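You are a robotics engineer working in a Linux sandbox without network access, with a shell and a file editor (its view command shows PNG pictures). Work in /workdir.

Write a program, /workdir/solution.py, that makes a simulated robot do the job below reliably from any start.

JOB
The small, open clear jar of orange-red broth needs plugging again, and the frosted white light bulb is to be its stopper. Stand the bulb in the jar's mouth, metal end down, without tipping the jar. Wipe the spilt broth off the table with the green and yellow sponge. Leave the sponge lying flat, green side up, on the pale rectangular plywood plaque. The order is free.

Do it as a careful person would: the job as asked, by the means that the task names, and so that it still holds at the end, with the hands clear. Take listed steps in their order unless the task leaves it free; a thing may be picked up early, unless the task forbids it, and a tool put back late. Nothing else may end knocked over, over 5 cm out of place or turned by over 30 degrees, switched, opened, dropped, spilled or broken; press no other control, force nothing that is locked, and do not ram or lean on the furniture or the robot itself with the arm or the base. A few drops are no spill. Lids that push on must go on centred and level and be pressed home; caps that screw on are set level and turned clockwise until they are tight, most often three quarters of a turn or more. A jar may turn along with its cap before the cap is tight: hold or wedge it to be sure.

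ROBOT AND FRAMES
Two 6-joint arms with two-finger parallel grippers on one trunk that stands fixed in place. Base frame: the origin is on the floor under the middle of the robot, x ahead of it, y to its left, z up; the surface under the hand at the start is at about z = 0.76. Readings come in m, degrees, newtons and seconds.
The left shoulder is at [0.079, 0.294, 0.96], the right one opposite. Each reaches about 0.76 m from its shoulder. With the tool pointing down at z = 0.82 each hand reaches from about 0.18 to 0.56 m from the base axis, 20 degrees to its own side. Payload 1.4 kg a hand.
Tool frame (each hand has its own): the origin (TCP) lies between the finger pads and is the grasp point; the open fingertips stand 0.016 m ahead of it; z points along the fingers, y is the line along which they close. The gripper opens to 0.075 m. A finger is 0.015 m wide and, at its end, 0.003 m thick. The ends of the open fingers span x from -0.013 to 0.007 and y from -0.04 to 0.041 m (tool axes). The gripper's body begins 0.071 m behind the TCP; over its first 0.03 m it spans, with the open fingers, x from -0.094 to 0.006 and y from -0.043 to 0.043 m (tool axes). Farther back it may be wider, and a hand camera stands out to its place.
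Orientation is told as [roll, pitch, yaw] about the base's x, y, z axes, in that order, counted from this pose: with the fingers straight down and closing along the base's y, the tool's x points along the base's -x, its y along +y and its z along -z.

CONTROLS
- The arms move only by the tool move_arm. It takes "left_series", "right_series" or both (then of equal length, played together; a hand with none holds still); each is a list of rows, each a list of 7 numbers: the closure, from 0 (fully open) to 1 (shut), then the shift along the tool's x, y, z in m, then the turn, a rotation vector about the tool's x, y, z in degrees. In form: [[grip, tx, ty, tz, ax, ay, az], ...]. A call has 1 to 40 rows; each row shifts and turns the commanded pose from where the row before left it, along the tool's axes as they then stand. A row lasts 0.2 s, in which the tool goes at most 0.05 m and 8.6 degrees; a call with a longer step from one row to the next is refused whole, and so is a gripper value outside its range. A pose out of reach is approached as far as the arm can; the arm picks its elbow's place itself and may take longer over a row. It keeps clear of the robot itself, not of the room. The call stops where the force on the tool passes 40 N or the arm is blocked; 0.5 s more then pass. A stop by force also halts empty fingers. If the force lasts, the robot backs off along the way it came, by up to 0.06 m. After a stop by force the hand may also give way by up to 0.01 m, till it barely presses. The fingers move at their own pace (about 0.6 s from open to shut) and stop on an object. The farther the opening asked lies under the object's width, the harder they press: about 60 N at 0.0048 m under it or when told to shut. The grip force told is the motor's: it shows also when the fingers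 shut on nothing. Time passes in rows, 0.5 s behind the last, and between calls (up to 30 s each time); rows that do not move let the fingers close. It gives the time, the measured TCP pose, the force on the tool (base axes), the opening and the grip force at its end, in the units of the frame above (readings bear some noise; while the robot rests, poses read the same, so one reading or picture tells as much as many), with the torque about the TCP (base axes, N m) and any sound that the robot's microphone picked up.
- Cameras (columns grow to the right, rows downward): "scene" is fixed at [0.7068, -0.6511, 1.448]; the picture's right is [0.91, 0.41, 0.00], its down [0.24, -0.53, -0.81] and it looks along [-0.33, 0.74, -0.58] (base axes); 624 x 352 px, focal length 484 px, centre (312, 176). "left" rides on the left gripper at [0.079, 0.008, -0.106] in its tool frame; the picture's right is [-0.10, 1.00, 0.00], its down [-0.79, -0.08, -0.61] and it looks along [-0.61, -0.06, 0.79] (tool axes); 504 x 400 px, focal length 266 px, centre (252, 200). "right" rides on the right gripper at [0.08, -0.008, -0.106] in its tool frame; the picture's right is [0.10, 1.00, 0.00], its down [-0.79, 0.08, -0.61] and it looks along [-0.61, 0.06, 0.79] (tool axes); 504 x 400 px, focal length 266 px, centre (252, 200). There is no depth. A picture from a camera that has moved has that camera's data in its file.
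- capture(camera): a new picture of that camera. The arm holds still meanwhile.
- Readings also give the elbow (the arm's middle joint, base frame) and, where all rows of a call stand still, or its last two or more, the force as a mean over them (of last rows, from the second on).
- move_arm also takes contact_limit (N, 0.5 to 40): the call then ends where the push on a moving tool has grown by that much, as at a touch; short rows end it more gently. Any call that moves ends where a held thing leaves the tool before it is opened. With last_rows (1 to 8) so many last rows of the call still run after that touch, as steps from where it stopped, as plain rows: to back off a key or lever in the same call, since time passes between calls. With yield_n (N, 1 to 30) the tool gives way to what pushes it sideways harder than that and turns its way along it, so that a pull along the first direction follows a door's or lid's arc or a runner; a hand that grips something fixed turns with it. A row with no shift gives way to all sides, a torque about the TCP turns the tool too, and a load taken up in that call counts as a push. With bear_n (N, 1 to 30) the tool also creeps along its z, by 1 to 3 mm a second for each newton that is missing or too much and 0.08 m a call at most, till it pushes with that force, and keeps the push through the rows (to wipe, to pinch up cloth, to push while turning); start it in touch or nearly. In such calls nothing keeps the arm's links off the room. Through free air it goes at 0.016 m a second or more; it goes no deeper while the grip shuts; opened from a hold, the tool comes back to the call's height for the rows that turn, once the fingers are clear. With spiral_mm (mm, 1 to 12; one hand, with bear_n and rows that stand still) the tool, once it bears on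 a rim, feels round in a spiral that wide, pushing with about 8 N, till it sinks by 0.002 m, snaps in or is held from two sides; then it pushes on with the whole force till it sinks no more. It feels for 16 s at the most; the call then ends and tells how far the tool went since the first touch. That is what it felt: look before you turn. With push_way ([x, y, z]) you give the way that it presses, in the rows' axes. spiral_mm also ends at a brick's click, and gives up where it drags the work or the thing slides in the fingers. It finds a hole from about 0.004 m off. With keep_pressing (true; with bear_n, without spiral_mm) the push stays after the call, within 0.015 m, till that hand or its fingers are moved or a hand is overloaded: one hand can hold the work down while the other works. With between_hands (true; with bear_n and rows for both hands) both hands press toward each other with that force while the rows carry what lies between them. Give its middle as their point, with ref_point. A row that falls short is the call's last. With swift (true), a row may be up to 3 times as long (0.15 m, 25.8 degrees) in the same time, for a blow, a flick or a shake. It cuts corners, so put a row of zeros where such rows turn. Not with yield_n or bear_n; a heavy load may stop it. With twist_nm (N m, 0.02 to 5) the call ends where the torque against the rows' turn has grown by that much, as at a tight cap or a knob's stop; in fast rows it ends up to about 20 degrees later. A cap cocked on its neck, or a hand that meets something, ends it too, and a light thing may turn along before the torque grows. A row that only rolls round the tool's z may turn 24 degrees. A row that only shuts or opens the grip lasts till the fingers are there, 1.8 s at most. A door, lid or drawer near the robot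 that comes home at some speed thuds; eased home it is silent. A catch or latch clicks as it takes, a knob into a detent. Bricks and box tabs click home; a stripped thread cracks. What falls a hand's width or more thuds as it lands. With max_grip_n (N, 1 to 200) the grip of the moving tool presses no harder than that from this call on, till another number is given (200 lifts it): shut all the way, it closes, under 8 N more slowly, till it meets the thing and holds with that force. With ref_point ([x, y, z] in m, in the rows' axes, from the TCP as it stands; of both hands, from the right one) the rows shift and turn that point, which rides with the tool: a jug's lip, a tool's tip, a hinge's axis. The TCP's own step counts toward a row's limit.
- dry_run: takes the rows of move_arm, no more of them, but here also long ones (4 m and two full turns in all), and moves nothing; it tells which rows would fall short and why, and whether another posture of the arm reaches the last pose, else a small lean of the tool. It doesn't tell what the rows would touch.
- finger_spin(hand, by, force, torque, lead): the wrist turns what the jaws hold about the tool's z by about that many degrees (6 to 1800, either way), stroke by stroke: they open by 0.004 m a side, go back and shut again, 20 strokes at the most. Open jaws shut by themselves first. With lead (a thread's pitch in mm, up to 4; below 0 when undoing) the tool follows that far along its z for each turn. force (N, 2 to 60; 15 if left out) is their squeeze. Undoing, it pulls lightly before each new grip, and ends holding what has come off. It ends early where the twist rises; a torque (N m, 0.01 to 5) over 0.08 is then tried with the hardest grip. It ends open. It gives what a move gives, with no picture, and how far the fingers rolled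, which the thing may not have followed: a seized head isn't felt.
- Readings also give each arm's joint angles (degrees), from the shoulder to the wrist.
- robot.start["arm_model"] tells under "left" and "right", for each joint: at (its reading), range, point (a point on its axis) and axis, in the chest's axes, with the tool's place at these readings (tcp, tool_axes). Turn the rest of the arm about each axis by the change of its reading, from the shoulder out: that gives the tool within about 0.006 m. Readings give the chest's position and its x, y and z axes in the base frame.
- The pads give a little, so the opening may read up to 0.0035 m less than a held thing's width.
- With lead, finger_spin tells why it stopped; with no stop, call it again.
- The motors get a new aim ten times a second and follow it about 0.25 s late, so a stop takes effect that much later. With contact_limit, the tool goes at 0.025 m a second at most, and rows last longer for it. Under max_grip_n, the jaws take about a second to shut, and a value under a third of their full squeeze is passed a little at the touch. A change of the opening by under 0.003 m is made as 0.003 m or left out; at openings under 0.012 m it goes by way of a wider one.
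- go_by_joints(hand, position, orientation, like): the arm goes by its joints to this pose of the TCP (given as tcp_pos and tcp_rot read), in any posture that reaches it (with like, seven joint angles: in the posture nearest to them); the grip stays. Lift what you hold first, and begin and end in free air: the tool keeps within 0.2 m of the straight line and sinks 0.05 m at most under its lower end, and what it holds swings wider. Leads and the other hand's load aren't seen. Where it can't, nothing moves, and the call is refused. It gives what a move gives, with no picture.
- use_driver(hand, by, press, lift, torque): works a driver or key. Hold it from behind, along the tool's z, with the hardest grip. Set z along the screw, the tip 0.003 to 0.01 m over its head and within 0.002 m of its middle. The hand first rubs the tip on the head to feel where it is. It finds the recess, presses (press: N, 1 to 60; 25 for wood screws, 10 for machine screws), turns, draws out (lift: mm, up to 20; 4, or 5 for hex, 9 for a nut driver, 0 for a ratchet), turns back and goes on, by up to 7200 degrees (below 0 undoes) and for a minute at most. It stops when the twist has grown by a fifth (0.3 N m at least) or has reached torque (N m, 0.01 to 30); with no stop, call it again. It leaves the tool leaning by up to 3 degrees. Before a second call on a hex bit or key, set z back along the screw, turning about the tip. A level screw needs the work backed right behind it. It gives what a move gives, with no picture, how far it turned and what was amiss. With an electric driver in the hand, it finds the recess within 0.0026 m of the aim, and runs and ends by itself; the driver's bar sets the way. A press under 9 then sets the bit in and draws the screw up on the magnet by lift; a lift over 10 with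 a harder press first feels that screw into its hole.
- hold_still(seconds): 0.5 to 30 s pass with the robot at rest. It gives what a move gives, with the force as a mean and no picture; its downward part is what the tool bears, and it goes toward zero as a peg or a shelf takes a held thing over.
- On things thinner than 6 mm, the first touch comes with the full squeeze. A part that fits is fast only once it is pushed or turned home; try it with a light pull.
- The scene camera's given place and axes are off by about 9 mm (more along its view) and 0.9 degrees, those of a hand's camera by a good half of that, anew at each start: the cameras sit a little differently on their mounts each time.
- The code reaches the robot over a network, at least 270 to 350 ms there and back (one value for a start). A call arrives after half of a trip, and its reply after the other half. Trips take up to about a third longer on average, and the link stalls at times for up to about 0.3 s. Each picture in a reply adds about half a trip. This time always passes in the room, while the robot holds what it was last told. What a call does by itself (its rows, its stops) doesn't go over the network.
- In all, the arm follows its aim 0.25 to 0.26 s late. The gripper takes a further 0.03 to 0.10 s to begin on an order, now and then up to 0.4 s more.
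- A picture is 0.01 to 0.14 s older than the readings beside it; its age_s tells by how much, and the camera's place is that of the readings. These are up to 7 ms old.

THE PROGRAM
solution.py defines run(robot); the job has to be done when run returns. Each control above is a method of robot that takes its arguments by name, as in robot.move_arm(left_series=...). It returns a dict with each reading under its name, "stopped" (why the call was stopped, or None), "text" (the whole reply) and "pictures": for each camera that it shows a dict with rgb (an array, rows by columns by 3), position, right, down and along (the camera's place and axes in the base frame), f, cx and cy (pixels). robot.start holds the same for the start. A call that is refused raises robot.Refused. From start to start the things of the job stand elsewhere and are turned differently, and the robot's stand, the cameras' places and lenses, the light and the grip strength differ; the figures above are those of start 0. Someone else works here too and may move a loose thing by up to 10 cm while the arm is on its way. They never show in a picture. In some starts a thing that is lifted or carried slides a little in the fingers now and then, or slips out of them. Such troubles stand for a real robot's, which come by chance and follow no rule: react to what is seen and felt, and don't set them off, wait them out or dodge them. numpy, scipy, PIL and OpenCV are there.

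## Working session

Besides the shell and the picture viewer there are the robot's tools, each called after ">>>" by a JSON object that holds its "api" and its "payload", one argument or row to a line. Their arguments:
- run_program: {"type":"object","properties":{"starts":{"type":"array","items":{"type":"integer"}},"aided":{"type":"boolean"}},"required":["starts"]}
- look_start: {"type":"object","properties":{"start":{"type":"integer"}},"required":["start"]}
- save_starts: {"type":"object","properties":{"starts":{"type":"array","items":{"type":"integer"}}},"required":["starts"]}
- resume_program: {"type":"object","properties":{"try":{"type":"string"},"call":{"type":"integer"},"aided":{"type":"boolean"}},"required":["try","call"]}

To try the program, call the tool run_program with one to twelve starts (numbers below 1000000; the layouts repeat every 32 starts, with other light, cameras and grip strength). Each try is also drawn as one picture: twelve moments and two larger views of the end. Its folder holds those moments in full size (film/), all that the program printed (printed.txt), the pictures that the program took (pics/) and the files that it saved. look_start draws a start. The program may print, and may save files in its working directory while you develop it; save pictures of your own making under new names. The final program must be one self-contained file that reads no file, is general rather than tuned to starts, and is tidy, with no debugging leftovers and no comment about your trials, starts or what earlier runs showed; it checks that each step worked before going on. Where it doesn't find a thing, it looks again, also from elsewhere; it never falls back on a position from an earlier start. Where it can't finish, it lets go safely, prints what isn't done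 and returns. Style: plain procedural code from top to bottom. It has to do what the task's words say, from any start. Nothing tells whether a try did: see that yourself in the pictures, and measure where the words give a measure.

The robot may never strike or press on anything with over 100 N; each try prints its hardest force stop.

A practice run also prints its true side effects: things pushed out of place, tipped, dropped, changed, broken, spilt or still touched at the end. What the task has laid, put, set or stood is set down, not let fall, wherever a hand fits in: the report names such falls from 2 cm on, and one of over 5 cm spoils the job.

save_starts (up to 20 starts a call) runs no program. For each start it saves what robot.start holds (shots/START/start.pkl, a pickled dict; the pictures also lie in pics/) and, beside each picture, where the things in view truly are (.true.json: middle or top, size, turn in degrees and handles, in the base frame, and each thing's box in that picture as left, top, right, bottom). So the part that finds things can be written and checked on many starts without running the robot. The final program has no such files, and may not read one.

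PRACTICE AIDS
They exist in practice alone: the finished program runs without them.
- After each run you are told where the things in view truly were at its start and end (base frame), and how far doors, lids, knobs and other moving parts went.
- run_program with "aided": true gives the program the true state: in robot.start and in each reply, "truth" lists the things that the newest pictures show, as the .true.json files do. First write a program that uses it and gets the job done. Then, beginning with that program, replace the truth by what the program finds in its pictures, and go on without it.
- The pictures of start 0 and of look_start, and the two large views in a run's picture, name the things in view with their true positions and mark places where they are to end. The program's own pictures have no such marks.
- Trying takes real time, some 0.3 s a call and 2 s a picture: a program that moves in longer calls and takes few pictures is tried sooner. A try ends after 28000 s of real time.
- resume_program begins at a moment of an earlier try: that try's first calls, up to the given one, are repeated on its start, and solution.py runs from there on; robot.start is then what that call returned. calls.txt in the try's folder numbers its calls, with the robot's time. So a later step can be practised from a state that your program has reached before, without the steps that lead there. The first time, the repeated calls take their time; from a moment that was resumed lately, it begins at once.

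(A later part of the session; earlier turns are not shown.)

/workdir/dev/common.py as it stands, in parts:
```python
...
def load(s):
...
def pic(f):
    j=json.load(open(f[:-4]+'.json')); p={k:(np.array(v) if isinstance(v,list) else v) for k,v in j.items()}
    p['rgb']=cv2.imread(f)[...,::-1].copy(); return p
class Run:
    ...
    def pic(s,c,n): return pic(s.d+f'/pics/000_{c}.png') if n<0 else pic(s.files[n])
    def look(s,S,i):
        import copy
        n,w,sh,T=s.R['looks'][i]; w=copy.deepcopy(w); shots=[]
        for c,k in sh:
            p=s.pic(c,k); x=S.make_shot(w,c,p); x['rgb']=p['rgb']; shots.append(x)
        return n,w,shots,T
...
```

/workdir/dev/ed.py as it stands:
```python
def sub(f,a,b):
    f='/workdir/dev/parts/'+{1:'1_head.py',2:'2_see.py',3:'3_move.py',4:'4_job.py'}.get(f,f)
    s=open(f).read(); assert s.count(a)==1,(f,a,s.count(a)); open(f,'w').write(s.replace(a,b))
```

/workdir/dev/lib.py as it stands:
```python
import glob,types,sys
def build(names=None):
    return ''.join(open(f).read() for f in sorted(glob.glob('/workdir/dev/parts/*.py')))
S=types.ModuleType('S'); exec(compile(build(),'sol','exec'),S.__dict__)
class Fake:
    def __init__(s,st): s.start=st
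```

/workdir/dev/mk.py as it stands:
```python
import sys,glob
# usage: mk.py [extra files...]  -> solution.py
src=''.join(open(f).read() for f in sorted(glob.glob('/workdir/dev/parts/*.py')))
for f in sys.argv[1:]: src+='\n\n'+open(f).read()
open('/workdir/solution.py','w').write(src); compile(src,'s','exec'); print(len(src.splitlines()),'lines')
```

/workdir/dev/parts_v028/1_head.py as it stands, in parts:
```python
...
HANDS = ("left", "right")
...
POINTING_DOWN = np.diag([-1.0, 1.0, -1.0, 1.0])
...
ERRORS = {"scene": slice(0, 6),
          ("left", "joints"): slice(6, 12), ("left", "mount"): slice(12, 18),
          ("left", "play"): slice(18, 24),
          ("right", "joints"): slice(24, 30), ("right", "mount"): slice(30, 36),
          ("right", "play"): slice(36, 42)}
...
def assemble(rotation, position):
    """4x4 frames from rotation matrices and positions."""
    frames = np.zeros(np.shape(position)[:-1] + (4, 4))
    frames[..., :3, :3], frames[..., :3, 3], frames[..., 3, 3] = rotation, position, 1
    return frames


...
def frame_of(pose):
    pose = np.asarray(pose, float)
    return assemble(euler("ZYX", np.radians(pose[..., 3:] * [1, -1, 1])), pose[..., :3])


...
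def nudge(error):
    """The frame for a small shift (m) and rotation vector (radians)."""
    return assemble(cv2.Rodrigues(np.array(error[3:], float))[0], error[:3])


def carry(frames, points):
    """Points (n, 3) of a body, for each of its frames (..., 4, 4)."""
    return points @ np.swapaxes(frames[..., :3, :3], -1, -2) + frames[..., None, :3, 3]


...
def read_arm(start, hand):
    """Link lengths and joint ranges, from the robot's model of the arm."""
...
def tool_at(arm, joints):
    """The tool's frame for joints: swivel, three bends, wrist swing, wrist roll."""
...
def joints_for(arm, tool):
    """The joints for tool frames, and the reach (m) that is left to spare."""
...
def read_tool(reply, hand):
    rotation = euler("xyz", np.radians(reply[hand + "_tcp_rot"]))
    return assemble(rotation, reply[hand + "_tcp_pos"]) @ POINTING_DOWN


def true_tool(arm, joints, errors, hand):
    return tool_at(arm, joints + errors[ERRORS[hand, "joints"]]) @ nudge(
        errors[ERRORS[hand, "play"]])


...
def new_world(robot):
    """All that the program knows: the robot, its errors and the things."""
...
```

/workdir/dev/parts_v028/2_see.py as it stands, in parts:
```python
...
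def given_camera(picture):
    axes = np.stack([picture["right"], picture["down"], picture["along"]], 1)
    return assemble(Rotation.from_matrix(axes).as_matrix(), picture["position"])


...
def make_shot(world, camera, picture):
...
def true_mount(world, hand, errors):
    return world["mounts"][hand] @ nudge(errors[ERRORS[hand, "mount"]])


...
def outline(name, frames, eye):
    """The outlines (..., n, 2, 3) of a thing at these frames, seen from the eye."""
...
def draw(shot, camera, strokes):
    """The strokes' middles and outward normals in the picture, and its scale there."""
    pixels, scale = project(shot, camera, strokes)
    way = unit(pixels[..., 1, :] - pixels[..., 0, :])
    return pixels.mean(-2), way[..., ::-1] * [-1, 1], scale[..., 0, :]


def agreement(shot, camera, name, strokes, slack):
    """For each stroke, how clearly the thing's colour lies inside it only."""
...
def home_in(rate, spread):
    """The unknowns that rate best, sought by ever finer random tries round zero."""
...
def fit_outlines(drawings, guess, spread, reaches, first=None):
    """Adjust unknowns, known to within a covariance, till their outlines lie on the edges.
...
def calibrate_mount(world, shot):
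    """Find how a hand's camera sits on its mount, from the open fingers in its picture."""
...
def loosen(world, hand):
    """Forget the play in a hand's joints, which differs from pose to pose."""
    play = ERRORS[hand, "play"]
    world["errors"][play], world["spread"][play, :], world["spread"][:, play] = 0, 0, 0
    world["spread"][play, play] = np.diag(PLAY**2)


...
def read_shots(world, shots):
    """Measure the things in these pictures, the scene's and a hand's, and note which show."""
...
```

```bash
cd /workdir/dev && cat > t31.py <<'EOF'
"""true tool pose at each aided look -> /tmp/t31.pkl"""
import sys,copy
from common import *
from lib import S
from multiprocessing import Pool
Z=dict(sponge=.016,plaque=.006,stick=.001,jar=.8427-.809,bulb=.023)
def job(d):
    R=Run(d); out=[]; L=R.R['looks']
    for i in range(1,len(L)):
        if len(L[i][2])<2: continue
        n,w,shots,T=R.look(S,i); s=shots[1]; h=s['camera']; nxt=L[i+1][1] if i+1<len(L) else R.R['end']
        held=[t['name'] for t in w['held'].values() if t]
        P={k:np.array([*v[:2],v[2]+Z[k],v[3],0,0]) for k,v in T.items() if k in Z and k not in held and v[4]<3}
        ks=[k for k in P if k in nxt['things'] and k!='stick']
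        off=np.median([P[k][:3]-nxt['things'][k][:3] for k in ks],0)*[1,1,0]
        e=nxt['errors']; t0=S.true_tool(w['arms'][h],s['joints'],e,h); t0[:3,3]+=off; M=S.true_mount(w,h,R.R['end']['errors'])
        cam0=t0@M; O={k:S.outline(k,S.frame_of(p),cam0[:3,3]) for k,p in P.items()}
        def rate(x,slack):
            back=t0@np.linalg.inv(t0@S.assemble(Rotation.from_rotvec(x[:,3:]).as_matrix(),x[:,:3]))
            return sum(S.agreement(s,cam0,k,S.carry(back,o.reshape(-1,3)).reshape(-1,*o.shape),slack).mean(-1).clip(0)**2 for k,o in O.items())
        x=S.home_in(rate,[.01]*3+[.02]*3); cam=t0@S.nudge(x)@M
        sh={k:S.agreement(s,cam,k,o,.004)>.3 for k,o in O.items()}; sh={k:v for k,v in sh.items() if v.mean()>.35}
        if len(sh)<2: continue
        def dr(x):
            c=t0@S.nudge(x)@M
            return [(s,k,S.draw(s,c,S.outline(k,S.frame_of(P[k]),c[:3,3])[v])) for k,v in sh.items()]
        x,C,shares=S.fit_outlines(dr,np.zeros(6),np.diag(np.square([.03]*3+[.06]*3)),(6,4,2,2),x)
        if min(shares)<.6 or np.sqrt(np.diag(C))[:3].max()>.003: continue
        out.append(dict(d=d,n=n,h=h,q=s['joints'],true=t0@S.nudge(x),C=C,arm=w['arms'][h],held=bool(held),M=M,off=off,pred=S.true_tool(w['arms'][h],s['joints'],w['errors']*(1-np.isin(np.arange(42),np.r_[18:24,36:42])),h)))
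    return out
if __name__=='__main__':
    ds=[os.path.basename(d) for p in sys.argv[1:] for d in sorted(glob.glob('/workdir/runs/'+p))]
    with Pool(3) as P: O=sum(P.map(job,ds,1),[])
    pickle.dump(O,open('/tmp/t31.pkl','wb')); print(len(O))
EOF
nproc; time python t31.py '029_*' '027_*' '026_*' '015_*' '010_*' 2>&1 | tail -3; python - <<'EOF'
import pickle,sys
sys.path.insert(0,'/workdir/dev')
from common import *
from lib import S
for o in pickle.load(open('/tmp/t31.pkl','rb')):
    if o['d'] in('029_start418','027_start10') and o['h']=='left':
        r=S.tool_at(o['arm'],o['q']); E=np.linalg.inv(r)@o['true']
        print(o['d'][4:],o['n'],int(o['held']),'q',np.degrees(o['q']).round().astype(int),'dp',((o['true']-r)[:3,3]*1e3).round().astype(int),'rot tool',Rotation.from_matrix(E[:3,:3]).as_rotvec(degrees=True).round(1),'pred-true',((o['pred']-o['true'])[:3,3]*1e3+o['off']*1e3).round().astype(int))
EOF
```

```text
2
531
start418 4 0 q [-24  -4  95  69   0   1] dp [  1  13 -15] rot tool [ 0.9  7.6 -1.9] pred-true [-7  1 15]
start418 7 0 q [-28  -1  96  48   5  12] dp [  4  17 -22] rot tool [ 1.9  7.6 -2.7] pred-true [ 1 -3 -5]
start418 10 0 q [-10 -14 114  52  -1   2] dp [  0   4 -18] rot tool [ 1.1  7.7 -1.6] pred-true [ 1 10  6]
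start418 13 0 q [-25  30  72  49  -2  -1] dp [  3  19 -17] rot tool [ 0.4  8.3 -1.7] pred-true [ -4   3 -25]
start418 29 1 q [-40  38  60  55  -6 -14] dp [  8  26 -17] rot tool [-1.7  8.5 -0.7] pred-true [ -8  -1 -27]
start418 49 1 q [-40  38  59  55  -6 -14] dp [  8  27 -17] rot tool [-1.7  8.5 -0.8] pred-true [ -7  -1 -27]
start418 65 0 q [-40  20  85  48  -1   2] dp [  7  21 -20] rot tool [ 0.5  8.2 -1.9] pred-true [ -4  -5 -11]
start418 67 0 q [-40  20  85  48  -1   2] dp [  7  21 -20] rot tool [ 0.5  8.2 -1.8] pred-true [-1 -2 -9]
start10 4 0 q [-24  -4  95  69   1   1] dp [ 0 -4  2] rot tool [-1.5 -1.   0.1] pred-true [ 0  1 -2]
start10 7 0 q [-26   8  89  56   8  12] dp [-1 -1  1] rot tool [-1.8 -0.8  0. ] pred-true [ 4 -2  0]
start10 13 0 q [-16  53  40  68   1   0] dp [ 1 -1  0] rot tool [-1.2 -1.1 -0.1] pred-true [ 2 -2  3]
start10 19 0 q [-45  29  74  77 -28 -87] dp [ 0  1 -4] rot tool [ 1.8 -1.7 -0.1] pred-true [ 3 -4  3]
start10 31 1 q [-25  31  80  41   9  13] dp [ 0 -2  2] rot tool [-1.5 -0.3  0.3] pred-true [ 3  0 -3]
start10 52 1 q [-25  31  79  42   9  13] dp [ 0 -1  2] rot tool [-1.7 -0.3  0.2] pred-true [ 2 -2 -3]
start10 60 0 q [-23  -4  93  72   2   1] dp [ 0 -3  2] rot tool [-1.5 -0.9  0.1] pred-true [ 4  1 -5]
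start10 63 0 q [-26   8  88  56   8  12] dp [ 1 -2  3] rot tool [-1.8 -0.3  0.2] pred-true [ 3  0 -4]
start10 69 0 q [-46  13  74  80   1  -1] dp [ 0 -5 -1] rot tool [-1.8 -0.8 -0.2] pred-true [ 4  2 -1]
start10 75 0 q [-4 17 77 67 29 50] dp [ 0 -3  3] rot tool [-1.4  0.7  0.7] pred-true [ 4  1 -5]
start10 150 0 q [-26   7  89  55   8  12] dp [ 2 -2  3] rot tool [-1.6 -0.2  0.2] pred-true [ 1  1 -4]
start10 156 0 q [-46  13  73  81   1  -2] dp [ 0 -4 -1] rot tool [-1.7 -0.9  0. ] pred-true [ 2  2 -1]
start10 162 0 q [-4 16 77 66 29 50] dp [ 3 -3  4] rot tool [-1.2  0.9  0.7] pred-true [ 0  4 -5]
real	2m36.565s
user	4m52.151s
sys	0m1.711s
```

```bash
cd /workdir/dev && cat > t32.py <<'EOF'
from common import *
from lib import S
import collections
from scipy.optimize import least_squares
O=pickle.load(open('/tmp/t31.pkl','rb')); G=collections.defaultdict(list)
for o in O: G[o['d'],o['h']].append(o)
def err(a,b):
    E=np.linalg.inv(a)@b; return np.r_[E[:3,3],Rotation.from_matrix(E[:3,:3]).as_rotvec()]
def lever(arm,q):
    le=np.cumsum(q[1:4]); x=np.sin(le)*np.r_[arm['links'][:2],arm['links'][2]+.1]
    return np.array([0,x@[1,.7,.4],x@[0,.7,.4]*1.5,x[2]*3,0,0])/.3
MODELS={'J':(6,lambda a,q,x:S.tool_at(a,q+x[:6]),[.08]*6),
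 'J+T':(9,lambda a,q,x:S.assemble(np.eye(3),x[6:9])@S.tool_at(a,q+x[:6]),[.08]*6+[.02]*3),
 'J+tool':(12,lambda a,q,x:S.tool_at(a,q+x[:6])@S.nudge(x[6:12]),[.08]*6+[.01]*3+[.05]*3),
 'J+sag':(9,lambda a,q,x:S.tool_at(a,q+x[:6]+lever(a,q)*np.r_[0,x[6:9],0,0]),[.08]*6+[.05]*3),
 'J+gain':(12,lambda a,q,x:S.tool_at(a,q+x[:6]+x[6:]*(q-np.radians([0,10,90,55,0,0]))),[.08]*6+[.05]*6),
 'tool':(6,lambda a,q,x:S.tool_at(a,q)@S.nudge(x[:6]),[.02]*3+[.08]*3)}
tot=collections.defaultdict(list)
for k,L in G.items():
    if len(L)<6: continue
    W=[np.linalg.cholesky(np.linalg.inv(o['C']+np.diag(S.PLAY**2))).T for o in L]; line=f'{k[0][:13]:13s} {k[1][0]} {len(L):2d}'
    for name,(n,f,pr) in MODELS.items():
        r=least_squares(lambda x:np.concatenate([w@err(f(o['arm'],o['q'],x),o['true']) for w,o in zip(W,L)]+[x/pr]),np.zeros(n),x_scale=pr)
        c=np.sqrt(2*r.cost/(6*len(L))); tot[name].append(c); line+=f' {name} {c:.2f}'
        if name=='J': J=np.degrees(r.x).round(1)
        if '418' in k[0] and k[1]=='left': print(name,np.degrees(r.x[:6]).round(1),r.x[6:].round(3))
    dp=np.mean([(o['true']-S.tool_at(o['arm'],o['q']))[:3,3] for o in L],0); pe=np.array([(o['pred']-o['true'])[:3,3]+o['off'] for o in L[1:]])
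    print(line[:30],'J',J,'dp',(dp*1e3).round().astype(int),'worst pred',(np.abs(pe).max(0)*1e3).round().astype(int))
print({k:np.round([np.mean(v),np.max(v)],2) for k,v in tot.items()})
EOF
python t32.py
```

```text
J [ 3.1  5.6 -5.2  7.2  1.6  1.1] []
J+T [ 1.5  0.6  0.7  6.8  1.1 -0.4] [ 0.028 -0.003 -0.003]
J+tool [2.9 1.4 0.8 4.7 1.5 0.7] [-0.017  0.001  0.006 -0.001  0.021  0.003]
J+sag [ 3.2  8.6 -2.9  5.8  1.7  1.2] [-0.047 -0.045  0.033]
J+gain [ 2.   6.4 -5.5  7.1  1.6  1. ] [-0.035 -0.053 -0.016 -0.024 -0.004 -0.03 ]
tool [ 0.8  1.   0.8  0.2  8.  -1.6] []
029_start418  l  8 J 2.26 J+T  J [ 3.1  5.6 -5.2  7.2  1.6  1.1] dp [  5  18 -18] worst pred [ 8 10 27]
029_start418  r  7 J 0.82 J+T  J [-0.2 -0.1  0.4 -0.3 -0.3  2.5] dp [-2  1 -1] worst pred [5 6 5]
027_start10   l 13 J 0.86 J+T  J [-0.8 -0.6  0.7 -1.1 -1.7 -0.7] dp [ 0 -2  1] worst pred [4 4 5]
027_start10   r 13 J 0.65 J+T  J [-0.3 -0.5  0.6 -0.6 -0.8  1. ] dp [-1  1  0] worst pred [4 4 4]
027_start11   l  9 J 0.89 J+T  J [-1.2  0.3 -0.1 -0.4 -3.2  0.2] dp [ 3  0 -1] worst pred [4 2 3]
027_start11   r  9 J 0.80 J+T  J [ 0.7  1.2 -0.8  0.9  2.  -0.8] dp [ 1  0 -6] worst pred [4 4 2]
027_start6    l  9 J 1.40 J+T  J [-1.   0.1  0.2 -0.7 -2.1  1.1] dp [ 0 -3 -3] worst pred [8 2 4]
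027_start6    r  9 J 1.02 J+T  J [ 0.1  1.9 -1.5  1.9  1.2 -0.3] dp [  3  -3 -10] worst pred [3 5 3]
027_start7    l 11 J 1.16 J+T  J [-0.5  1.2 -1.1  1.  -2.3 -0.1] dp [ 2  2 -3] worst pred [5 3 4]
027_start8    l  7 J 1.03 J+T  J [ 1.3  1.1 -0.7  1.   1.8  0.2] dp [ 1  4 -5] worst pred [5 5 4]
027_start8    r  7 J 0.83 J+T  J [ 0.1  1.5 -0.9  0.5  0.3 -4.2] dp [ 5 -1 -6] worst pred [3 4 1]
027_start9    l 11 J 1.82 J+T  J [-0.8 -2.3  3.2 -4.1  0.4 -1.6] dp [-3 -6  0] worst pred [8 5 4]
027_start9    r 11 J 1.22 J+T  J [-1.7  2.3 -1.7  3.3 -1.8  2.5] dp [  0  -8 -14] worst pred [ 7 13  4]
026_start1    r 12 J 0.78 J+T  J [ 0.6 -0.5  0.7 -1.2  1.1  1. ] dp [-1  2  1] worst pred [3 6 5]
026_start2    r  6 J 0.58 J+T  J [-0.3 -0.5  0.7 -0.7 -0.7  2.1] dp [-2  1  0] worst pred [1 6 3]
026_start3    r  6 J 0.84 J+T  J [-0.5  1.6 -1.3  1.5 -0.7 -2.2] dp [ 2 -2 -5] worst pred [4 6 4]
026_start4    r  9 J 1.08 J+T  J [ 1.2 -1.2  1.3 -1.9  1.5 -4. ] dp [0 3 3] worst pred [6 3 4]
026_start5    r 14 J 0.55 J+T  J [ 0.6 -0.3  0.3 -0.4  2.   4.6] dp [-1  1  0] worst pred [3 3 5]
015_start21   r  8 J 0.68 J+T  J [ 0.5  0.8 -0.5  0.6  1.3 -0.6] dp [ 1  0 -3] worst pred [2 3 5]
015_start22   l  6 J 0.99 J+T  J [ 0.7 -0.4  0.4 -0.5  1.7 -1.7] dp [-2 -1  1] worst pred [3 1 2]
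015_start22   r  6 J 0.59 J+T  J [-0.6  0.2  0.1  0.4 -0.3  3.3] dp [-1 -1 -3] worst pred [4 8 3]
015_start23   r  7 J 0.86 J+T  J [-0.3 -1.2  1.6 -1.8 -0.5  2.6] dp [-2  1  2] worst pred [4 5 5]
015_start24   l  7 J 1.22 J+T  J [ 0.8  0.9 -0.6  1.2  0.5 -2.6] dp [-1  2 -5] worst pred [5 4 4]
015_start24   r  7 J 1.04 J+T  J [-1.3  1.8 -1.3  2.  -2.4 -2.5] dp [  2  -5 -10] worst pred [4 8 2]
015_start25   l  9 J 2.25 J+T  J [-2.1 -3.   4.3 -6.  -1.9  0.9] dp [-1 -9  1] worst pred [ 6 10  8]
015_start25   r  7 J 0.85 J+T  J [-0.5  1.8 -1.4  1.8 -0.1  0.1] dp [ 2 -3 -8] worst pred [6 9 7]
015_start26   l  8 J 1.45 J+T  J [ 0.3  2.6 -2.8  3.5 -2.3 -1.8] dp [ 4  6 -6] worst pred [3 5 6]
015_start26   r  8 J 0.59 J+T  J [-0.2 -0.3  0.5 -0.6 -0.5  0.2] dp [0 0 0] worst pred [5 9 5]
015_start27   l  7 J 1.14 J+T  J [ 0.5  0.7 -0.1 -0.1  0.8  3.8] dp [ 1  3 -4] worst pred [5 6 5]
015_start28   l 11 J 1.51 J+T  J [ 0.6  2.7 -2.9  3.2 -1.1  1.8] dp [ 4  7 -6] worst pred [5 5 9]
015_start28   r  7 J 0.73 J+T  J [-0.3 -1.1  1.2 -1.8 -1.   1. ] dp [0 2 4] worst pred [4 2 6]
015_start29   l  7 J 1.25 J+T  J [ 1.5  1.2 -0.7  1.   2.3 -2.1] dp [-1  2 -4] worst pred [5 4 7]
015_start29   r  8 J 0.66 J+T  J [-0.5  0.2  0.3 -0.4 -1.6 -1.8] dp [ 1  0 -2] worst pred [4 7 4]
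015_start30   l 17 J 1.42 J+T  J [ 0.8  1.9 -1.8  2.1  1.4  4. ] dp [ 3  4 -5] worst pred [6 4 7]
015_start31   l  7 J 0.88 J+T  J [ 0.4  1.5 -1.9  2.   0.2  0.3] dp [ 2  3 -4] worst pred [4 4 4]
015_start31   r  6 J 0.66 J+T  J [ 0.1  0.2  0.2 -0.4  0.5  1.4] dp [ 0  0 -2] worst pred [2 4 5]
015_start46   l  7 J 0.75 J+T  J [ 0.8  0.9 -0.7  0.8  1.5  0.5] dp [ 1  2 -3] worst pred [5 6 2]
015_start46   r  8 J 0.99 J+T  J [ 0.1 -1.2  1.5 -2.2 -0.9 -1.1] dp [-1  3  4] worst pred [2 9 8]
010_start10   l  9 J 1.02 J+T  J [-0.7 -0.6  1.3 -1.6 -1.4 -0.5] dp [ 0 -2 -1] worst pred [6 6 4]
010_start10   r  6 J 0.66 J+T  J [-0.5 -0.1  0.5 -0.9 -1.2  0.8] dp [0 1 0] worst pred [4 6 5]
010_start11   l  7 J 0.80 J+T  J [-1.3  0.2 -0.1 -0.4 -3.3 -0.1] dp [ 2  0 -1] worst pred [4 2 3]
010_start11   r  7 J 0.82 J+T  J [ 0.7  1.1 -0.8  1.   2.1 -0.8] dp [ 1 -1 -6] worst pred [ 4 10  2]
010_start12   l  8 J 1.65 J+T  J [ 2.3  1.  -0.4  1.1  4.2 -0.3] dp [ 0  6 -6] worst pred [7 6 4]
010_start12   r  7 J 1.10 J+T  J [-0.5  3.5 -2.4  2.8  0.8  0.2] dp [  3  -5 -14] worst pred [4 5 6]
010_start13   l  6 J 1.31 J+T  J [ 0.8  2.8 -2.5  3.2 -0.8 -0.4] dp [ 2  7 -7] worst pred [5 3 6]
010_start13   r  7 J 0.93 J+T  J [-1.5  2.7 -2.   2.8 -2.6 -1.7] dp [ 2 -4 -9] worst pred [4 8 6]
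010_start14   l  9 J 1.52 J+T  J [ 0.6  0.7 -1.   1.3  1.1  0.2] dp [ 0  2 -2] worst pred [ 2  3 13]
010_start14   r  6 J 0.96 J+T  J [-0.  -1.2  1.5 -2.2 -1.  -1.3] dp [-1  2  4] worst pred [2 3 7]
010_start15   l  7 J 0.80 J+T  J [ 0.8  0.9 -0.8  1.1  1.5  2.1] dp [ 0  3 -2] worst pred [3 7 5]
010_start15   r  6 J 0.44 J+T  J [-0.5  0.3 -0.  -0.3 -1.1 -0.5] dp [ 1  0 -2] worst pred [2 5 3]
010_start16   l  7 J 1.21 J+T  J [ 1.   1.7 -1.6  2.7 -1.  -3.7] dp [ 3  6 -5] worst pred [6 4 5]
010_start16   r  7 J 0.61 J+T  J [ 0.4  0.1  0.2 -0.5  1.1  1.2] dp [ 0  1 -1] worst pred [2 2 4]
010_start17   l  7 J 0.94 J+T  J [-0.  -0.9  1.4 -1.9  0.2 -1.6] dp [ 0 -3  0] worst pred [3 5 4]
010_start17   r  7 J 0.64 J+T  J [-0.1  0.6 -0.3  0.6  0.3  2.6] dp [ 0 -1 -4] worst pred [4 6 4]
010_start18   l 11 J 1.94 J+T  J [ 2.3  2.8 -2.8  4.4  1.5  1.2] dp [ 6 12 -9] worst pred [6 5 5]
010_start18   r  7 J 0.68 J+T  J [ 0.6  1.  -0.8  0.9  2.2  0.9] dp [ 1  0 -5] worst pred [5 4 7]
010_start19   l  6 J 0.83 J+T  J [ 0.5 -0.6  0.7 -1.2  1.5  0.6] dp [ 1 -2  1] worst pred [2 3 3]
010_start19   r  7 J 1.28 J+T  J [ 0.6 -2.   2.3 -3.5  0.3 -0.3] dp [-2  4  9] worst pred [3 5 7]
010_start21   l 21 J 0.59 J+T  J [ 0.3  1.3 -1.1  1.7 -0.3 -1.5] dp [-1  2 -3] worst pred [8 7 5]
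{'J': array([1.01, 2.26]), 'J+T': array([0.73, 1.45]), 'J+tool': array([0.79, 2.11]), 'J+sag': array([0.88, 1.95]), 'J+gain': array([0.79, 1.84]), 'tool': array([1.48, 4.7 ])}
```

```bash
cd /workdir/dev && cat > t33.py <<'EOF'
exec(open('t32.py').read().split('MODELS=')[0])
f=lambda a,q,x:S.assemble(np.eye(3),x[6:9])@S.tool_at(a,q+x[:6]); pr=np.array([.03,.02,.02,.08,.08,.08]+[.03]*3)
X=[];A=[]
for k,L in G.items():
    if len(L)<6: continue
    W=[np.linalg.cholesky(np.linalg.inv(o['C']+np.diag(S.PLAY**2))).T for o in L]
    r=least_squares(lambda x:np.concatenate([w@err(f(o['arm'],o['q'],x),o['true']) for w,o in zip(W,L)]+[x/pr]),np.zeros(9),x_scale=pr)
    X.append(r.x); A.append((k[1],L[0]['arm']))
    if len(L)>10 or abs(r.x[3])>.05: print(k[0][:13],k[1][0],len(L),np.degrees(r.x[:6]).round(1),(r.x[6:]*1e3).round(),'%.2f'%np.sqrt(2*r.cost/6/len(L)))
X=np.array(X)
for h in S.HANDS:
    m=np.array([a[0]==h for a in A]); print(h,m.sum(),'mean',np.degrees(X[m,:6].mean(0)).round(2),(X[m,6:].mean(0)*1e3).round(1),'sd',np.degrees(X[m,:6].std(0)).round(2),(X[m,6:].std(0)*1e3).round(1))
    arm=[a[1] for a in A if a[0]==h][0]
    def res(p):
        q=S.joints_for(arm,S.frame_of([*p[:2],.85,p[2],p[3],0])@S.POINTING_DOWN)[0]
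        return np.array([(f(arm,q,x)-S.tool_at(arm,q))[:3,3] for x in X[m]])
    r=least_squares(lambda p:(res(p)-res(p).mean(0)).ravel(),[.4,0,0,0],x_scale=[.1,.1,20,20]); print(' ref pose',r.x,'mean',res(r.x).mean(0)*1e3,'sd',res(r.x).std(0)*1e3,'base',arm['base'])
    print(np.corrcoef(X[m].T).round(1))
EOF
python t33.py
```

```text
029_start418 l 8 [ 1.4  0.5  0.3  7.3  1.1 -0.5] [28. -3. -6.] 0.80
027_start10 l 13 [-0.3 -0.   0.7 -1.6 -1.5 -0.2] [-4. -3.  3.] 0.76
027_start10 r 13 [-0.2 -0.1 -0.2 -0.3 -0.8  1.1] [-2. -1. -1.] 0.60
027_start7 l 11 [-0.5  0.4  0.4  0.4 -2.4 -0.1] [ 4. -3.  2.] 0.99
027_start9 l 11 [-0.2  0.7 -0.3 -3.6  0.5 -1.1] [-15.   5.   3.] 0.97
027_start9 r 11 [-0.3  1.   1.5  1.6 -1.1  3.4] [13. -5.  7.] 0.78
026_start1 r 12 [ 0.   0.5 -0.1 -1.3  0.9  0.6] [-6.  2.  2.] 0.60
026_start5 r 14 [ 0.7  0.2 -0.1 -0.5  2.1  4.7] [-2. -1.  0.] 0.50
015_start25 l 9 [-0.2  0.1 -0.1 -5.2 -1.5  2.7] [-22.  -4.  -1.] 1.21
015_start26 l 8 [-0.5  0.2 -0.1  3.3 -2.6 -2.6] [13. -2. -2.] 0.88
015_start28 l 11 [ 0.3  0.2 -0.1  3.1 -1.1  1.5] [12. -5. -4.] 0.95
015_start30 l 17 [-0.  -0.2  0.1  2.4  1.1  3.3] [12.  2. -4.] 1.13
010_start12 r 7 [0.4 0.1 0.1 3.8 1.2 0.9] [17. -1. -4.] 0.48
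010_start13 l 6 [ 0.2 -0.3 -0.5  4.5 -1.  -0.9] [14. -3. -7.] 0.72
010_start13 r 7 [-0.5  0.7 -0.8  3.5 -2.1 -0.9] [11. -3. -3.] 0.69
010_start16 l 7 [-0.1  0.1 -0.1  2.9 -1.2 -4.6] [10.  1. -3.] 0.74
010_start18 l 11 [ 0.7  0.3 -0.2  4.5  1.1 -0.2] [17.  1. -5.] 0.89
010_start19 r 7 [-0.   0.1  0.3 -3.8  0.1 -0.7] [-13.   0.   3.] 0.57
010_start21 l 21 [ 0.7  1.   0.1  0.8 -0.2 -1.1] [ 1. -3.  4.] 0.54
left 28 mean [ 0.18  0.09 -0.14  1.07 -0.03 -0.22] [ 3.7 -0.4 -2.3] sd [0.6  0.41 0.49 2.49 1.74 1.85] [9.8 3.4 3.6]
 ref pose [ 0.4264  0.2789 18.4075  1.7265] mean [-0.0011  0.6568 -1.3826] sd [1.7008 0.9141 1.041 ] base [0.0599 0.3002 0.96  ]
[[ 1.   0.2  0.1  0.4  0.8 -0.1  0.3  0.1 -0. ]
 [ 0.2  1.   0.1 -0.1  0.2 -0.  -0.1  0.1  0.6]
 [ 0.1  0.1  1.  -0.1 -0.  -0.1  0.1 -0.1  0.6]
 [ 0.4 -0.1 -0.1  1.   0.1 -0.2  1.  -0.  -0.6]
 [ 0.8  0.2 -0.   0.1  1.  -0.1  0.2  0.6 -0. ]
 [-0.1 -0.  -0.1 -0.2 -0.1  1.  -0.2 -0.3 -0.1]
 [ 0.3 -0.1  0.1  1.   0.2 -0.2  1.   0.  -0.5]
 [ 0.1  0.1 -0.1 -0.   0.6 -0.3  0.   1.   0. ]
 [-0.   0.6  0.6 -0.6 -0.  -0.1 -0.5  0.   1. ]]
right 31 mean [-0.02  0.32  0.14 -0.08  0.02  0.26] [ 0.7 -0.3  0.6] sd [0.41 0.27 0.47 1.7  1.22 2.09] [7.2 2.2 2.1]
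 ref pose [  0.4146  -0.3024 -12.547   -0.4749] mean [-0.3255 -0.3092 -1.6296] sd [1.0795 0.5802 0.805 ] base [ 0.0599 -0.2998  0.96  ]
[[ 1.  -0.3  0.2  0.1  0.9  0.   0.2  0.3 -0.1]
 [-0.3  1.  -0.   0.2 -0.2  0.   0.2 -0.3  0.3]
 [ 0.2 -0.   1.  -0.   0.1  0.3  0.3 -0.2  0.7]
 [ 0.1  0.2 -0.   1.   0.1 -0.   0.9 -0.2 -0.5]
 [ 0.9 -0.2  0.1  0.1  1.   0.1  0.1  0.5 -0.1]
 [ 0.   0.   0.3 -0.   0.1  1.   0.  -0.6  0.3]
 [ 0.2  0.2  0.3  0.9  0.1  0.   1.  -0.3 -0.2]
 [ 0.3 -0.3 -0.2 -0.2  0.5 -0.6 -0.3  1.  -0.2]
 [-0.1  0.3  0.7 -0.5 -0.1  0.3 -0.2 -0.2  1. ]]
```

```bash
cd /workdir/dev && cat > t34.py <<'EOF'
exec(open('t32.py').read().split('MODELS=')[0])
K=[k for k,L in G.items() if len(L)>=6]
D={}
for k in K:
    L=G[k]; D[k]=(L[0]['arm'],np.array([o['q'] for o in L]),np.array([o['true'] for o in L]),np.array([np.linalg.cholesky(np.linalg.inv(o['C']+np.diag(S.PLAY**2))).T for o in L]))
def errs(a,b):
    E=np.linalg.inv(a)@b; return np.hstack([E[:,:3,3],Rotation.from_matrix(E[:,:3,:3]).as_rotvec()])
def model(arm,q,x,ref):
    q0=S.joints_for(arm,S.frame_of([arm['base'][0]+ref[0],arm['base'][1]*ref[1],ref[2],0,ref[3],0])@S.POINTING_DOWN)[0]
    t=S.tool_at(arm,q+x[:6]); t[...,:3,3]+=x[6:9]-(S.tool_at(arm,q0+x[:6])-S.tool_at(arm,q0))[:3,3]; return t
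def fit(k,ref,pr):
    arm,q,T,W=D[k]
    return least_squares(lambda x:np.r_[np.einsum('nij,nj->ni',W,errs(model(arm,q,x,ref),T)).ravel(),x/pr],np.zeros(9),x_scale=pr,max_nfev=4)
pr=np.array([.008,.008,.008,.04,.04,.04]+[.002]*3)
for ref in ([.36,1,.85,0],[.30,1,.85,0],[.42,1,.85,0],[.36,.7,.85,0],[.36,1,.95,0],[.36,1,.85,10],[.36,1,.85,-10]):
    R=[fit(k,ref,pr) for k in K]; X=np.array([r.x for r in R]); c=[np.sqrt(2*r.cost/6/len(G[k])) for r,k in zip(R,K)]
    print(ref,'cost %.3f max %.2f'%(np.mean(c),max(c)),'mean',np.degrees(X[:,:6].mean(0)).round(2),(X[:,6:].mean(0)*1e3).round(1),'sd',np.degrees(X[:,:6].std(0)).round(2),(X[:,6:].std(0)*1e3).round(1))
ref=[.36,1,.85,0]; R=[fit(k,ref,pr) for k in K]; X=np.array([r.x for r in R]); print(np.corrcoef(X.T).round(1))
E=np.vstack([errs(model(*D[k][:2],r.x,ref),D[k][2]) for k,r in zip(K,R)]); print('resid',(E[:,:3].std(0)*1e3).round(1),E[:,3:].std(0).round(4),(np.abs(E[:,:3]).max(0)*1e3).round(1),np.abs(E[:,3:]).max(0).round(4))
EOF
python t34.py
```

```text
[0.36, 1, 0.85, 0] cost 0.789 max 1.46 mean [ 0.05  0.1   0.02  0.57 -0.01  0.01] [-0.   0.1 -1.1] sd [0.37 0.24 0.17 2.11 1.44 1.99] [1.  0.6 0.8]
[0.3, 1, 0.85, 0] cost 0.788 max 1.46 mean [ 0.05  0.13  0.03  0.55 -0.01  0.01] [-0.  0. -1.] sd [0.36 0.24 0.16 2.12 1.44 1.99] [1.  0.8 0.7]
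[0.42, 1, 0.85, 0] cost 0.790 max 1.46 mean [ 0.05  0.08  0.02  0.6  -0.01  0.01] [ 0.   0.1 -1.2] sd [0.37 0.23 0.18 2.09 1.44 1.99] [1.  0.6 0.8]
[0.36, 0.7, 0.85, 0] cost 0.802 max 1.46 mean [ 0.04  0.09  0.03  0.58 -0.01  0.01] [ 0.2  0.3 -1.2] sd [0.36 0.24 0.17 2.12 1.43 1.99] [0.8 2.1 0.8]
[0.36, 1, 0.95, 0] cost 0.788 max 1.46 mean [ 0.04  0.1   0.01  0.59 -0.01  0.01] [ 0.2  0.1 -1.1] sd [0.37 0.25 0.18 2.08 1.44 1.99] [0.9 0.6 0.8]
[0.36, 1, 0.85, 10] cost 0.797 max 1.46 mean [ 0.05  0.11  0.03  0.56 -0.01  0.01] [-0.1  0.1 -1.5] sd [0.37 0.24 0.17 2.14 1.44 1.99] [1.1 0.6 1.3]
[0.36, 1, 0.85, -10] cost 0.794 max 1.47 mean [ 0.05  0.11  0.02  0.57 -0.01  0.02] [ 0.1  0.1 -0.8] sd [0.37 0.24 0.17 2.03 1.44 1.99] [1.  0.7 1.7]
[[ 1.  -0.   0.2  0.3  0.8 -0.1 -0.2 -0.2  0. ]
 [-0.   1.   0.3  0.   0.  -0.  -0.4 -0.2 -0.2]
 [ 0.2  0.3  1.   0.2  0.1  0.1 -0.3 -0.3 -0.1]
 [ 0.3  0.   0.2  1.   0.1 -0.1 -0.3 -0.   0.4]
 [ 0.8  0.   0.1  0.1  1.  -0.   0.1 -0.2 -0. ]
 [-0.1 -0.   0.1 -0.1 -0.   1.   0.   0.2 -0.2]
 [-0.2 -0.4 -0.3 -0.3  0.1  0.   1.   0.1 -0.1]
 [-0.2 -0.2 -0.3 -0.  -0.2  0.2  0.1  1.  -0.1]
 [ 0.  -0.2 -0.1  0.4 -0.  -0.2 -0.1 -0.1  1. ]]
resid [1.1 1.4 2. ] [0.0062 0.0059 0.004 ] [ 5.4  5.9 10.7] [0.0298 0.0388 0.0271]
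```

```bash
cd /workdir/dev && python - <<'EOF'
from ed import sub
sub(1,'''def true_tool(arm, joints, errors, hand):
    return tool_at(arm, joints + errors[ERRORS[hand, "joints"]]) @ nudge(
        errors[ERRORS[hand, "play"]])


def joint_error_spread(arm, joints):
    """The joints' errors turn the tool by degrees but shift it by millimetres only."""
    tool = tool_at(arm, joints)
    steps = np.linalg.inv(tool) @ tool_at(arm, joints + 1e-4 * np.eye(6))
    effect = np.hstack([steps[:, :3, 3], Rotation.from_matrix(steps[:, :3, :3]).as_rotvec()])
    cause = np.linalg.inv(effect.T / 1e-4) * ([0.006] * 3 + [0.05] * 3)
    return cause @ cause.T + 0.008**2 * np.eye(6)
''','''def base_shift(arm, joint_errors):
    """The wrist's errors turn the tool but do not shift it while it points down ahead."""
    read, true = tool_at(arm, DOWN_AHEAD + np.outer([0, 1], joint_errors * [0, 0, 0, 1, 1, 1]))
    return assemble(np.eye(3), (read - true)[:3, 3])


def true_tool(arm, joints, errors, hand):
    joint_errors, play = errors[ERRORS[hand, "joints"]], errors[ERRORS[hand, "play"]]
    return base_shift(arm, joint_errors) @ tool_at(arm, joints + joint_errors) @ nudge(play)
''')
sub(1,'''    spreads = [np.diag(np.square([0.005, 0.005, 0.009] + [0.01] * 3))]
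    for hand in HANDS:
        arm = world["arms"][hand] = read_arm(robot.start, hand)
        tool = read_tool(robot.start, hand)
        world["mounts"][hand] = np.linalg.inv(tool) @ given_camera(robot.start["pictures"][hand])
        spreads += [joint_error_spread(arm, joints_for(arm, tool)[0]),
                    np.diag(np.square([0.004, 0.004, 0.006] + [0.006] * 3)), np.diag(PLAY**2)]
    world["spread"] = block_diag(*spreads)
''','''    world["spread"] = np.diag(np.concatenate([SCENE_ERROR, *[JOINT_ERROR, MOUNT_ERROR, PLAY] * 2])**2)
    for hand in HANDS:
        world["arms"][hand] = read_arm(robot.start, hand)
        tool = read_tool(robot.start, hand)
        world["mounts"][hand] = np.linalg.inv(tool) @ given_camera(robot.start["pictures"][hand])
''')
sub(1,'''# Where each error lies in the vector of calibration errors.
''','''# Where each error lies in the vector of calibration errors, and how large it may be (m, radians).
''')
sub(1,'''PLAY = np.array([0.0015] * 3 + [0.005] * 3)
''','''SCENE_ERROR = np.array([0.005, 0.005, 0.009] + [0.01] * 3)
JOINT_ERROR = np.array([0.008] * 3 + [0.05] * 3)
MOUNT_ERROR = np.array([0.004, 0.004, 0.006] + [0.006] * 3)
PLAY = np.array([0.0015] * 3 + [0.005] * 3)
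DOWN_AHEAD = np.radians([0, 20, 90, 70, 0, 0])  # joints that point the tool down before the shoulder
''')
sub(3,'''    errors = world["errors"]
    tools = frames @ POINTING_DOWN @ np.linalg.inv(nudge(errors[ERRORS[hand, "play"]]))
    joints, spare = joints_for(world["arms"][hand], tools)
    return joints - errors[ERRORS[hand, "joints"]], spare
''','''    arm = world["arms"][hand]
    joint_errors, play = (world["errors"][ERRORS[hand, part]] for part in ("joints", "play"))
    tools = frames @ POINTING_DOWN @ np.linalg.inv(nudge(play))
    joints, spare = joints_for(arm, np.linalg.inv(base_shift(arm, joint_errors)) @ tools)
    return joints - joint_errors, spare
''')
EOF
cat > t35.py <<'EOF'
"""sequential replay: t35.py PARTSDIR patterns..."""
import sys,copy,types,time
from common import *
from multiprocessing import Pool
S=types.ModuleType('S'); exec(compile(''.join(open(f).read() for f in sorted(glob.glob(f'/workdir/dev/{sys.argv[1]}/*.py'))),'sol','exec'),S.__dict__)
TR={(o['d'],o['n']):o for o in pickle.load(open('/tmp/t31.pkl','rb'))}
class Fake: pass
def job(d):
    R=Run(d); f=Fake(); f.start=dict(R.R['start'],pictures={c:R.pic(c,-1) for c in('scene','left','right')}); w=S.new_world(f); out=[]
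    for h in S.HANDS: S.calibrate_mount(w,S.make_shot(w,h,f.start['pictures'][h]))
    for n,w0,sh,T in R.R['looks']:
        for k in('held','bulb lifted'): w[k]=copy.deepcopy(w0[k])
        for k in('sponge','bulb'):
            if k not in w0['things']: w['things'].pop(k,None)
            elif k not in w['things'] and k in w0.get('set down',[k]): w['things'][k]=w0['things'][k].copy()
        shots=[S.make_shot(w,c,R.pic(c,k)) for c,k in sh]; h=shots[-1]['camera']; o=TR.get((d,n)); al=h in w['aligned']
        def off():
            ks=[k for k in('plaque','jar','cup') if k in w['things'] and k in T]; return np.append(np.median([T[k][:2]-w['things'][k][:2] for k in ks],0),0)
        def e():
            t=S.true_tool(w['arms'][h],o['q'],w['errors'],h); return np.r_[(t-o['true'])[:3,3]+off(),np.linalg.norm(Rotation.from_matrix(t[:3,:3].T@o['true'][:3,:3]).as_rotvec())]
        if o: S.loosen(w,h); before=e()
        t0=time.process_time(); S.read_shots(w,shots)
        if n: out.append(dict(d=d,n=n,h=h,al=al,before=before if o else None,after=e() if o else None,off=off(),shows=[sorted(s['shows']) for s in shots],t=time.process_time()-t0))
    return out
if __name__=='__main__':
    ds=[os.path.basename(d) for p in sys.argv[2:] for d in sorted(glob.glob('/workdir/runs/'+p))]
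    with Pool(2) as P: O=sum(P.map(job,ds,1),[])
    pickle.dump(O,open(f'/tmp/t35_{sys.argv[1]}.pkl','wb'))
    for k in('before','after'):
        E=np.array([o[k] for o in O if o[k] is not None and o['al']])*1e3; print(k,len(E),'rms',np.sqrt((E**2).mean(0)).round(1),'max',np.abs(E).max(0).round(1))
    E=np.array([o['off'] for o in O])*1e3; print('world offset rms',np.sqrt((E**2).mean(0)).round(1),'max',np.abs(E).max(0).round(1),'sightings',np.sum([[len(s) for s in (o['shows']+[[]])[:2]] for o in O],0),'t',np.mean([o['t'] for o in O]))
    for o in O:
        if '418' in o['d'] and o['h']=='left': print(o['n'],o['shows'],None if o['before'] is None else ((o['before']*1e3).round(),(o['after']*1e3).round()),(o['off']*1e3).round())
EOF
time python t35.py parts '029_*' '027_*' '015_start2[458]' '015_start30' '010_start1[2348]'
```

```text
before 231 rms [ 3.1  2.7  2.2 15.6] max [13.  10.4 12.8 49. ]
after 231 rms [ 2.7  1.9  1.8 13.9] max [13.9  7.5 12.8 46.8]
world offset rms [4.3 2.7 0. ] max [11.2  6.7  0. ] sightings [1595 1016] t 1.3166709604937026
4 [['bulb', 'jar', 'plaque', 'sponge', 'stick'], ['jar', 'plaque', 'sponge', 'stick']] (array([-22.,   4.,  15., 138.]), array([ 1.,  1., -0., 11.])) [2. 1. 0.]
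7 [['bulb', 'jar', 'plaque', 'sponge', 'stick'], ['bulb', 'jar', 'plaque', 'stick']] (array([-0., -1., -2., 16.]), array([ 1., -0., -1.,  8.])) [1. 1. 0.]
10 [['bulb', 'jar', 'plaque', 'sponge', 'stick'], ['plaque', 'sponge', 'stick']] (array([1., 3., 0., 9.]), array([ 2.,  0., -0., 12.])) [ 2. -0.  0.]
13 [['bulb', 'jar', 'plaque', 'sponge', 'stick'], ['jar', 'plaque', 'stick']] (array([-0., -5., -3., 10.]), array([ 2., -2., -2.,  8.])) [ 2. -0.  0.]
16 [['bulb', 'jar', 'plaque', 'sponge', 'stick'], ['bulb', 'plaque', 'sponge', 'stick']] None [ 2. -1.  0.]
19 [['bulb', 'jar', 'plaque', 'sponge', 'stick'], ['plaque', 'sponge', 'stick']] None [ 2. -1.  0.]
29 [['bulb', 'jar', 'plaque', 'stick'], ['bulb', 'jar', 'stick']] (array([ 1., -3., -2., 12.]), array([ 1., -1., -2.,  9.])) [ 2. -1.  0.]
49 [['bulb', 'jar', 'plaque', 'stick'], ['bulb', 'jar', 'stick']] (array([ 2., -2., -2., 12.]), array([ 2., -1., -2., 10.])) [ 2. -1.  0.]
52 [['bulb', 'jar', 'plaque', 'stick'], ['plaque']] None [ 2. -1.  0.]
55 [['bulb', 'jar', 'plaque', 'stick'], ['stick']] None [ 2. -1.  0.]
65 [['bulb', 'jar', 'plaque', 'sponge', 'stick'], ['sponge', 'stick']] (array([ 2.,  3.,  1., 19.]), array([ 3.,  2., -1., 18.])) [ 2. -1.  0.]
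67 [['bulb', 'jar', 'plaque', 'sponge', 'stick'], ['sponge', 'stick']] (array([ 2.,  3.,  1., 19.]), array([ 3.,  2., -2., 18.])) [ 2. -1.  0.]
real	4m43.268s
user	9m8.082s
sys	0m1.121s
```

```bash
cd /workdir/dev && time python t35.py parts_v028 '029_*' '027_*' '015_start2[458]' '015_start30' '010_start1[2348]' | head -3
```

```text
before 231 rms [ 3.3  3.3  4.3 19.4] max [ 9.1 13.1 26.6 59.6]
after 231 rms [ 2.8  2.3  3.6 17.9] max [ 8.5 10.3 26.7 57.6]
world offset rms [6.3 4.9 0. ] max [13.9 13.   0. ] sightings [1583 1014] t 1.3026081336196462
real	4m39.531s
user	9m2.275s
sys	0m0.946s
```

```bash
cd /workdir/dev && python - <<'EOF'
from common import *
A=pickle.load(open('/tmp/t35_parts.pkl','rb')); B={(o['d'],o['n']):o for o in pickle.load(open('/tmp/t35_parts_v028.pkl','rb'))}
TR={(o['d'],o['n']):o for o in pickle.load(open('/tmp/t31.pkl','rb'))}
for o in A:
    if o['after'] is not None and o['al'] and np.abs(o['after'][:3]).max()>.006:
        k=o['d'],o['n']; print(o['d'],o['n'],o['h'][0],[x[:2] for x in o['shows'][1]],'new',(o['before']*1e3).round(),(o['after']*1e3).round(),'old',(B[k]['after']*1e3).round(),'off',(o['off'][:2]*1e3).round(),'sd',(np.sqrt(np.diag(TR[k]['C']))[:3]*1e3).round(1),np.degrees(TR[k]['q']).round())
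import collections
D=collections.defaultdict(list)
for o in A: D[o['d']].append(o['off'])
print({k[:11]+k[-2:]:(v[-1][:2]*1e3).round().tolist() for k,v in D.items()})
EOF
```

```text
027_start6 65 l ['pl', 'sp'] new [ 8. -1.  0. 32.] [ 7. -0. -1. 29.] old [ 8.  1. -1. 34.] off [6. 1.] sd [0.9 0.6 1.3] [-28.  20.  88.  66.  41.  80.]
027_start9 10 l ['bu', 'pl', 'sp', 'st'] new [ 6.  3. -1. 25.] [ 8.  2. -0. 29.] old [ 8.  2. -1. 27.] off [8. 2.] sd [0.5 0.5 0.8] [ -8.  -4. 106.  61.  -1.   1.]
027_start9 13 l ['ja', 'st'] new [ 5. -1.  0. 30.] [ 6. -1.  0. 29.] old [ 6. -1.  0. 28.] off [8. 2.] sd [1.1 1.8 1.5] [-12.  32.  78.  53.  -2.  -1.]
027_start9 59 l ['ja', 'pl', 'sp', 'st'] new [ 8.  4.  1. 29.] [ 8.  4.  0. 31.] old [ 8.  4. -0. 29.] off [9. 5.] sd [1.2 1.  1.4] [-23.  -4.  94.  73.  -1.   1.]
027_start9 100 r ['bu', 'ja', 'st'] new [13. 10. -3. 12.] [14.  8. -3. 15.] old [ 5. 10. -1. 19.] off [7. 5.] sd [1.8 1.  2.4] [ 23. -12. 126.  17.   1.  -3.]
027_start9 103 r ['bu', 'ja', 'sp', 'st'] new [10.  7. -3.  8.] [ 8.  5. -3.  8.] old [ 2.  8. -2. 23.] off [7. 5.] sd [0.8 0.8 1.4] [ 29.  -9. 112.  29.   1.  -3.]
027_start9 106 r ['bu', 'ja', 'st'] new [ 9.  5. -3.  2.] [ 7.  5. -3.  2.] old [ 2.  6. -2. 27.] off [7. 4.] sd [0.9 0.6 1.5] [ 28.   4. 109.  17.   1.  -2.]
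015_start25 16 l ['sp', 'st'] new [ 1. -7.  5. 26.] [ 2. -4.  6. 19.] old [ 5. -1.  5. 25.] off [6. 1.] sd [0.7 0.5 1. ] [-31.  21.  85.  80. -19. -97.]
015_start25 71 r ['bu', 'ja', 'sp', 'st'] new [ 7.  6. -4. 10.] [ 4.  6. -2.  5.] old [-1.  7. -2. 21.] off [6. 2.] sd [1.1 1.2 1.3] [  0.   0. 100.  49. -31. -44.]
015_start30 108 l ['ja', 'pl', 'st'] new [ 2.  3. -7. 16.] [ 2.  1. -6. 17.] old [-2.  1. -7. 20.] off [ 2. -3.] sd [2.  1.8 1.2] [-5. 15. 77. 64. 26. 46.]
010_start12 6 l ['bu', 'ja', 'pl', 'st'] new [ 6. -6. -2. 28.] [ 6. -3. -2. 20.] old [ 5. -2. -3. 19.] off [ 9. -5.] sd [1.3 1.2 0.8] [-28.   7.  89.  54.   2.  11.]
010_start12 9 l ['ja', 'sp', 'st'] new [ 5. -1.  1. 17.] [ 6. -3.  1. 14.] old [ 3. -4.  0.  5.] off [10. -6.] sd [0.6 0.5 1.1] [-10.  -3. 105.  57.  -3.   2.]
010_start14 65 l [] new [ -2.  -2. -13.  44.] [ -2.  -2. -13.  45.] old [ -2.  -3. -13.  45.] off [ 2. -4.] sd [0.6 0.5 0.6] [-53.  35.  72.  73.  18.  87.]
{'029_start4118': [2.0, 0.0], '027_start1010': [2.0, 1.0], '027_start1111': [2.0, -0.0], '027_start6t6': [4.0, 1.0], '027_start7t7': [4.0, 3.0], '027_start8t8': [5.0, -2.0], '027_start9t9': [6.0, 3.0], '015_start2424': [2.0, -2.0], '015_start2525': [5.0, 2.0], '015_start2828': [3.0, 1.0], '015_start3030': [2.0, -3.0], '010_start1212': [7.0, -4.0], '010_start1313': [2.0, -1.0], '010_start1414': [2.0, -4.0], '010_start1818': [4.0, -3.0]}
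```

```bash
cd /workdir/dev && python - <<'EOF'
from ed import sub
sub(1,'''    world["spread"] = np.diag(np.concatenate([SCENE_ERROR, *[JOINT_ERROR, MOUNT_ERROR, PLAY] * 2])**2)
''','''    sizes = np.concatenate([SCENE_ERROR, *[JOINT_ERROR, MOUNT_ERROR, PLAY] * len(HANDS)])
    world["spread"] = np.diag(sizes**2)
''')
sub(1,'''DOWN_AHEAD = np.radians([0, 20, 90, 70, 0, 0])  # joints that point the tool down before the shoulder
''','''DOWN_AHEAD = np.radians([0, 20, 90, 70, 0, 0])  # joints for a tool that points down ahead
''')
EOF
awk 'length>100{print FILENAME":"FNR": "length}' parts/*.py; python mk.py wrap.py
```

```text
1660 lines
```

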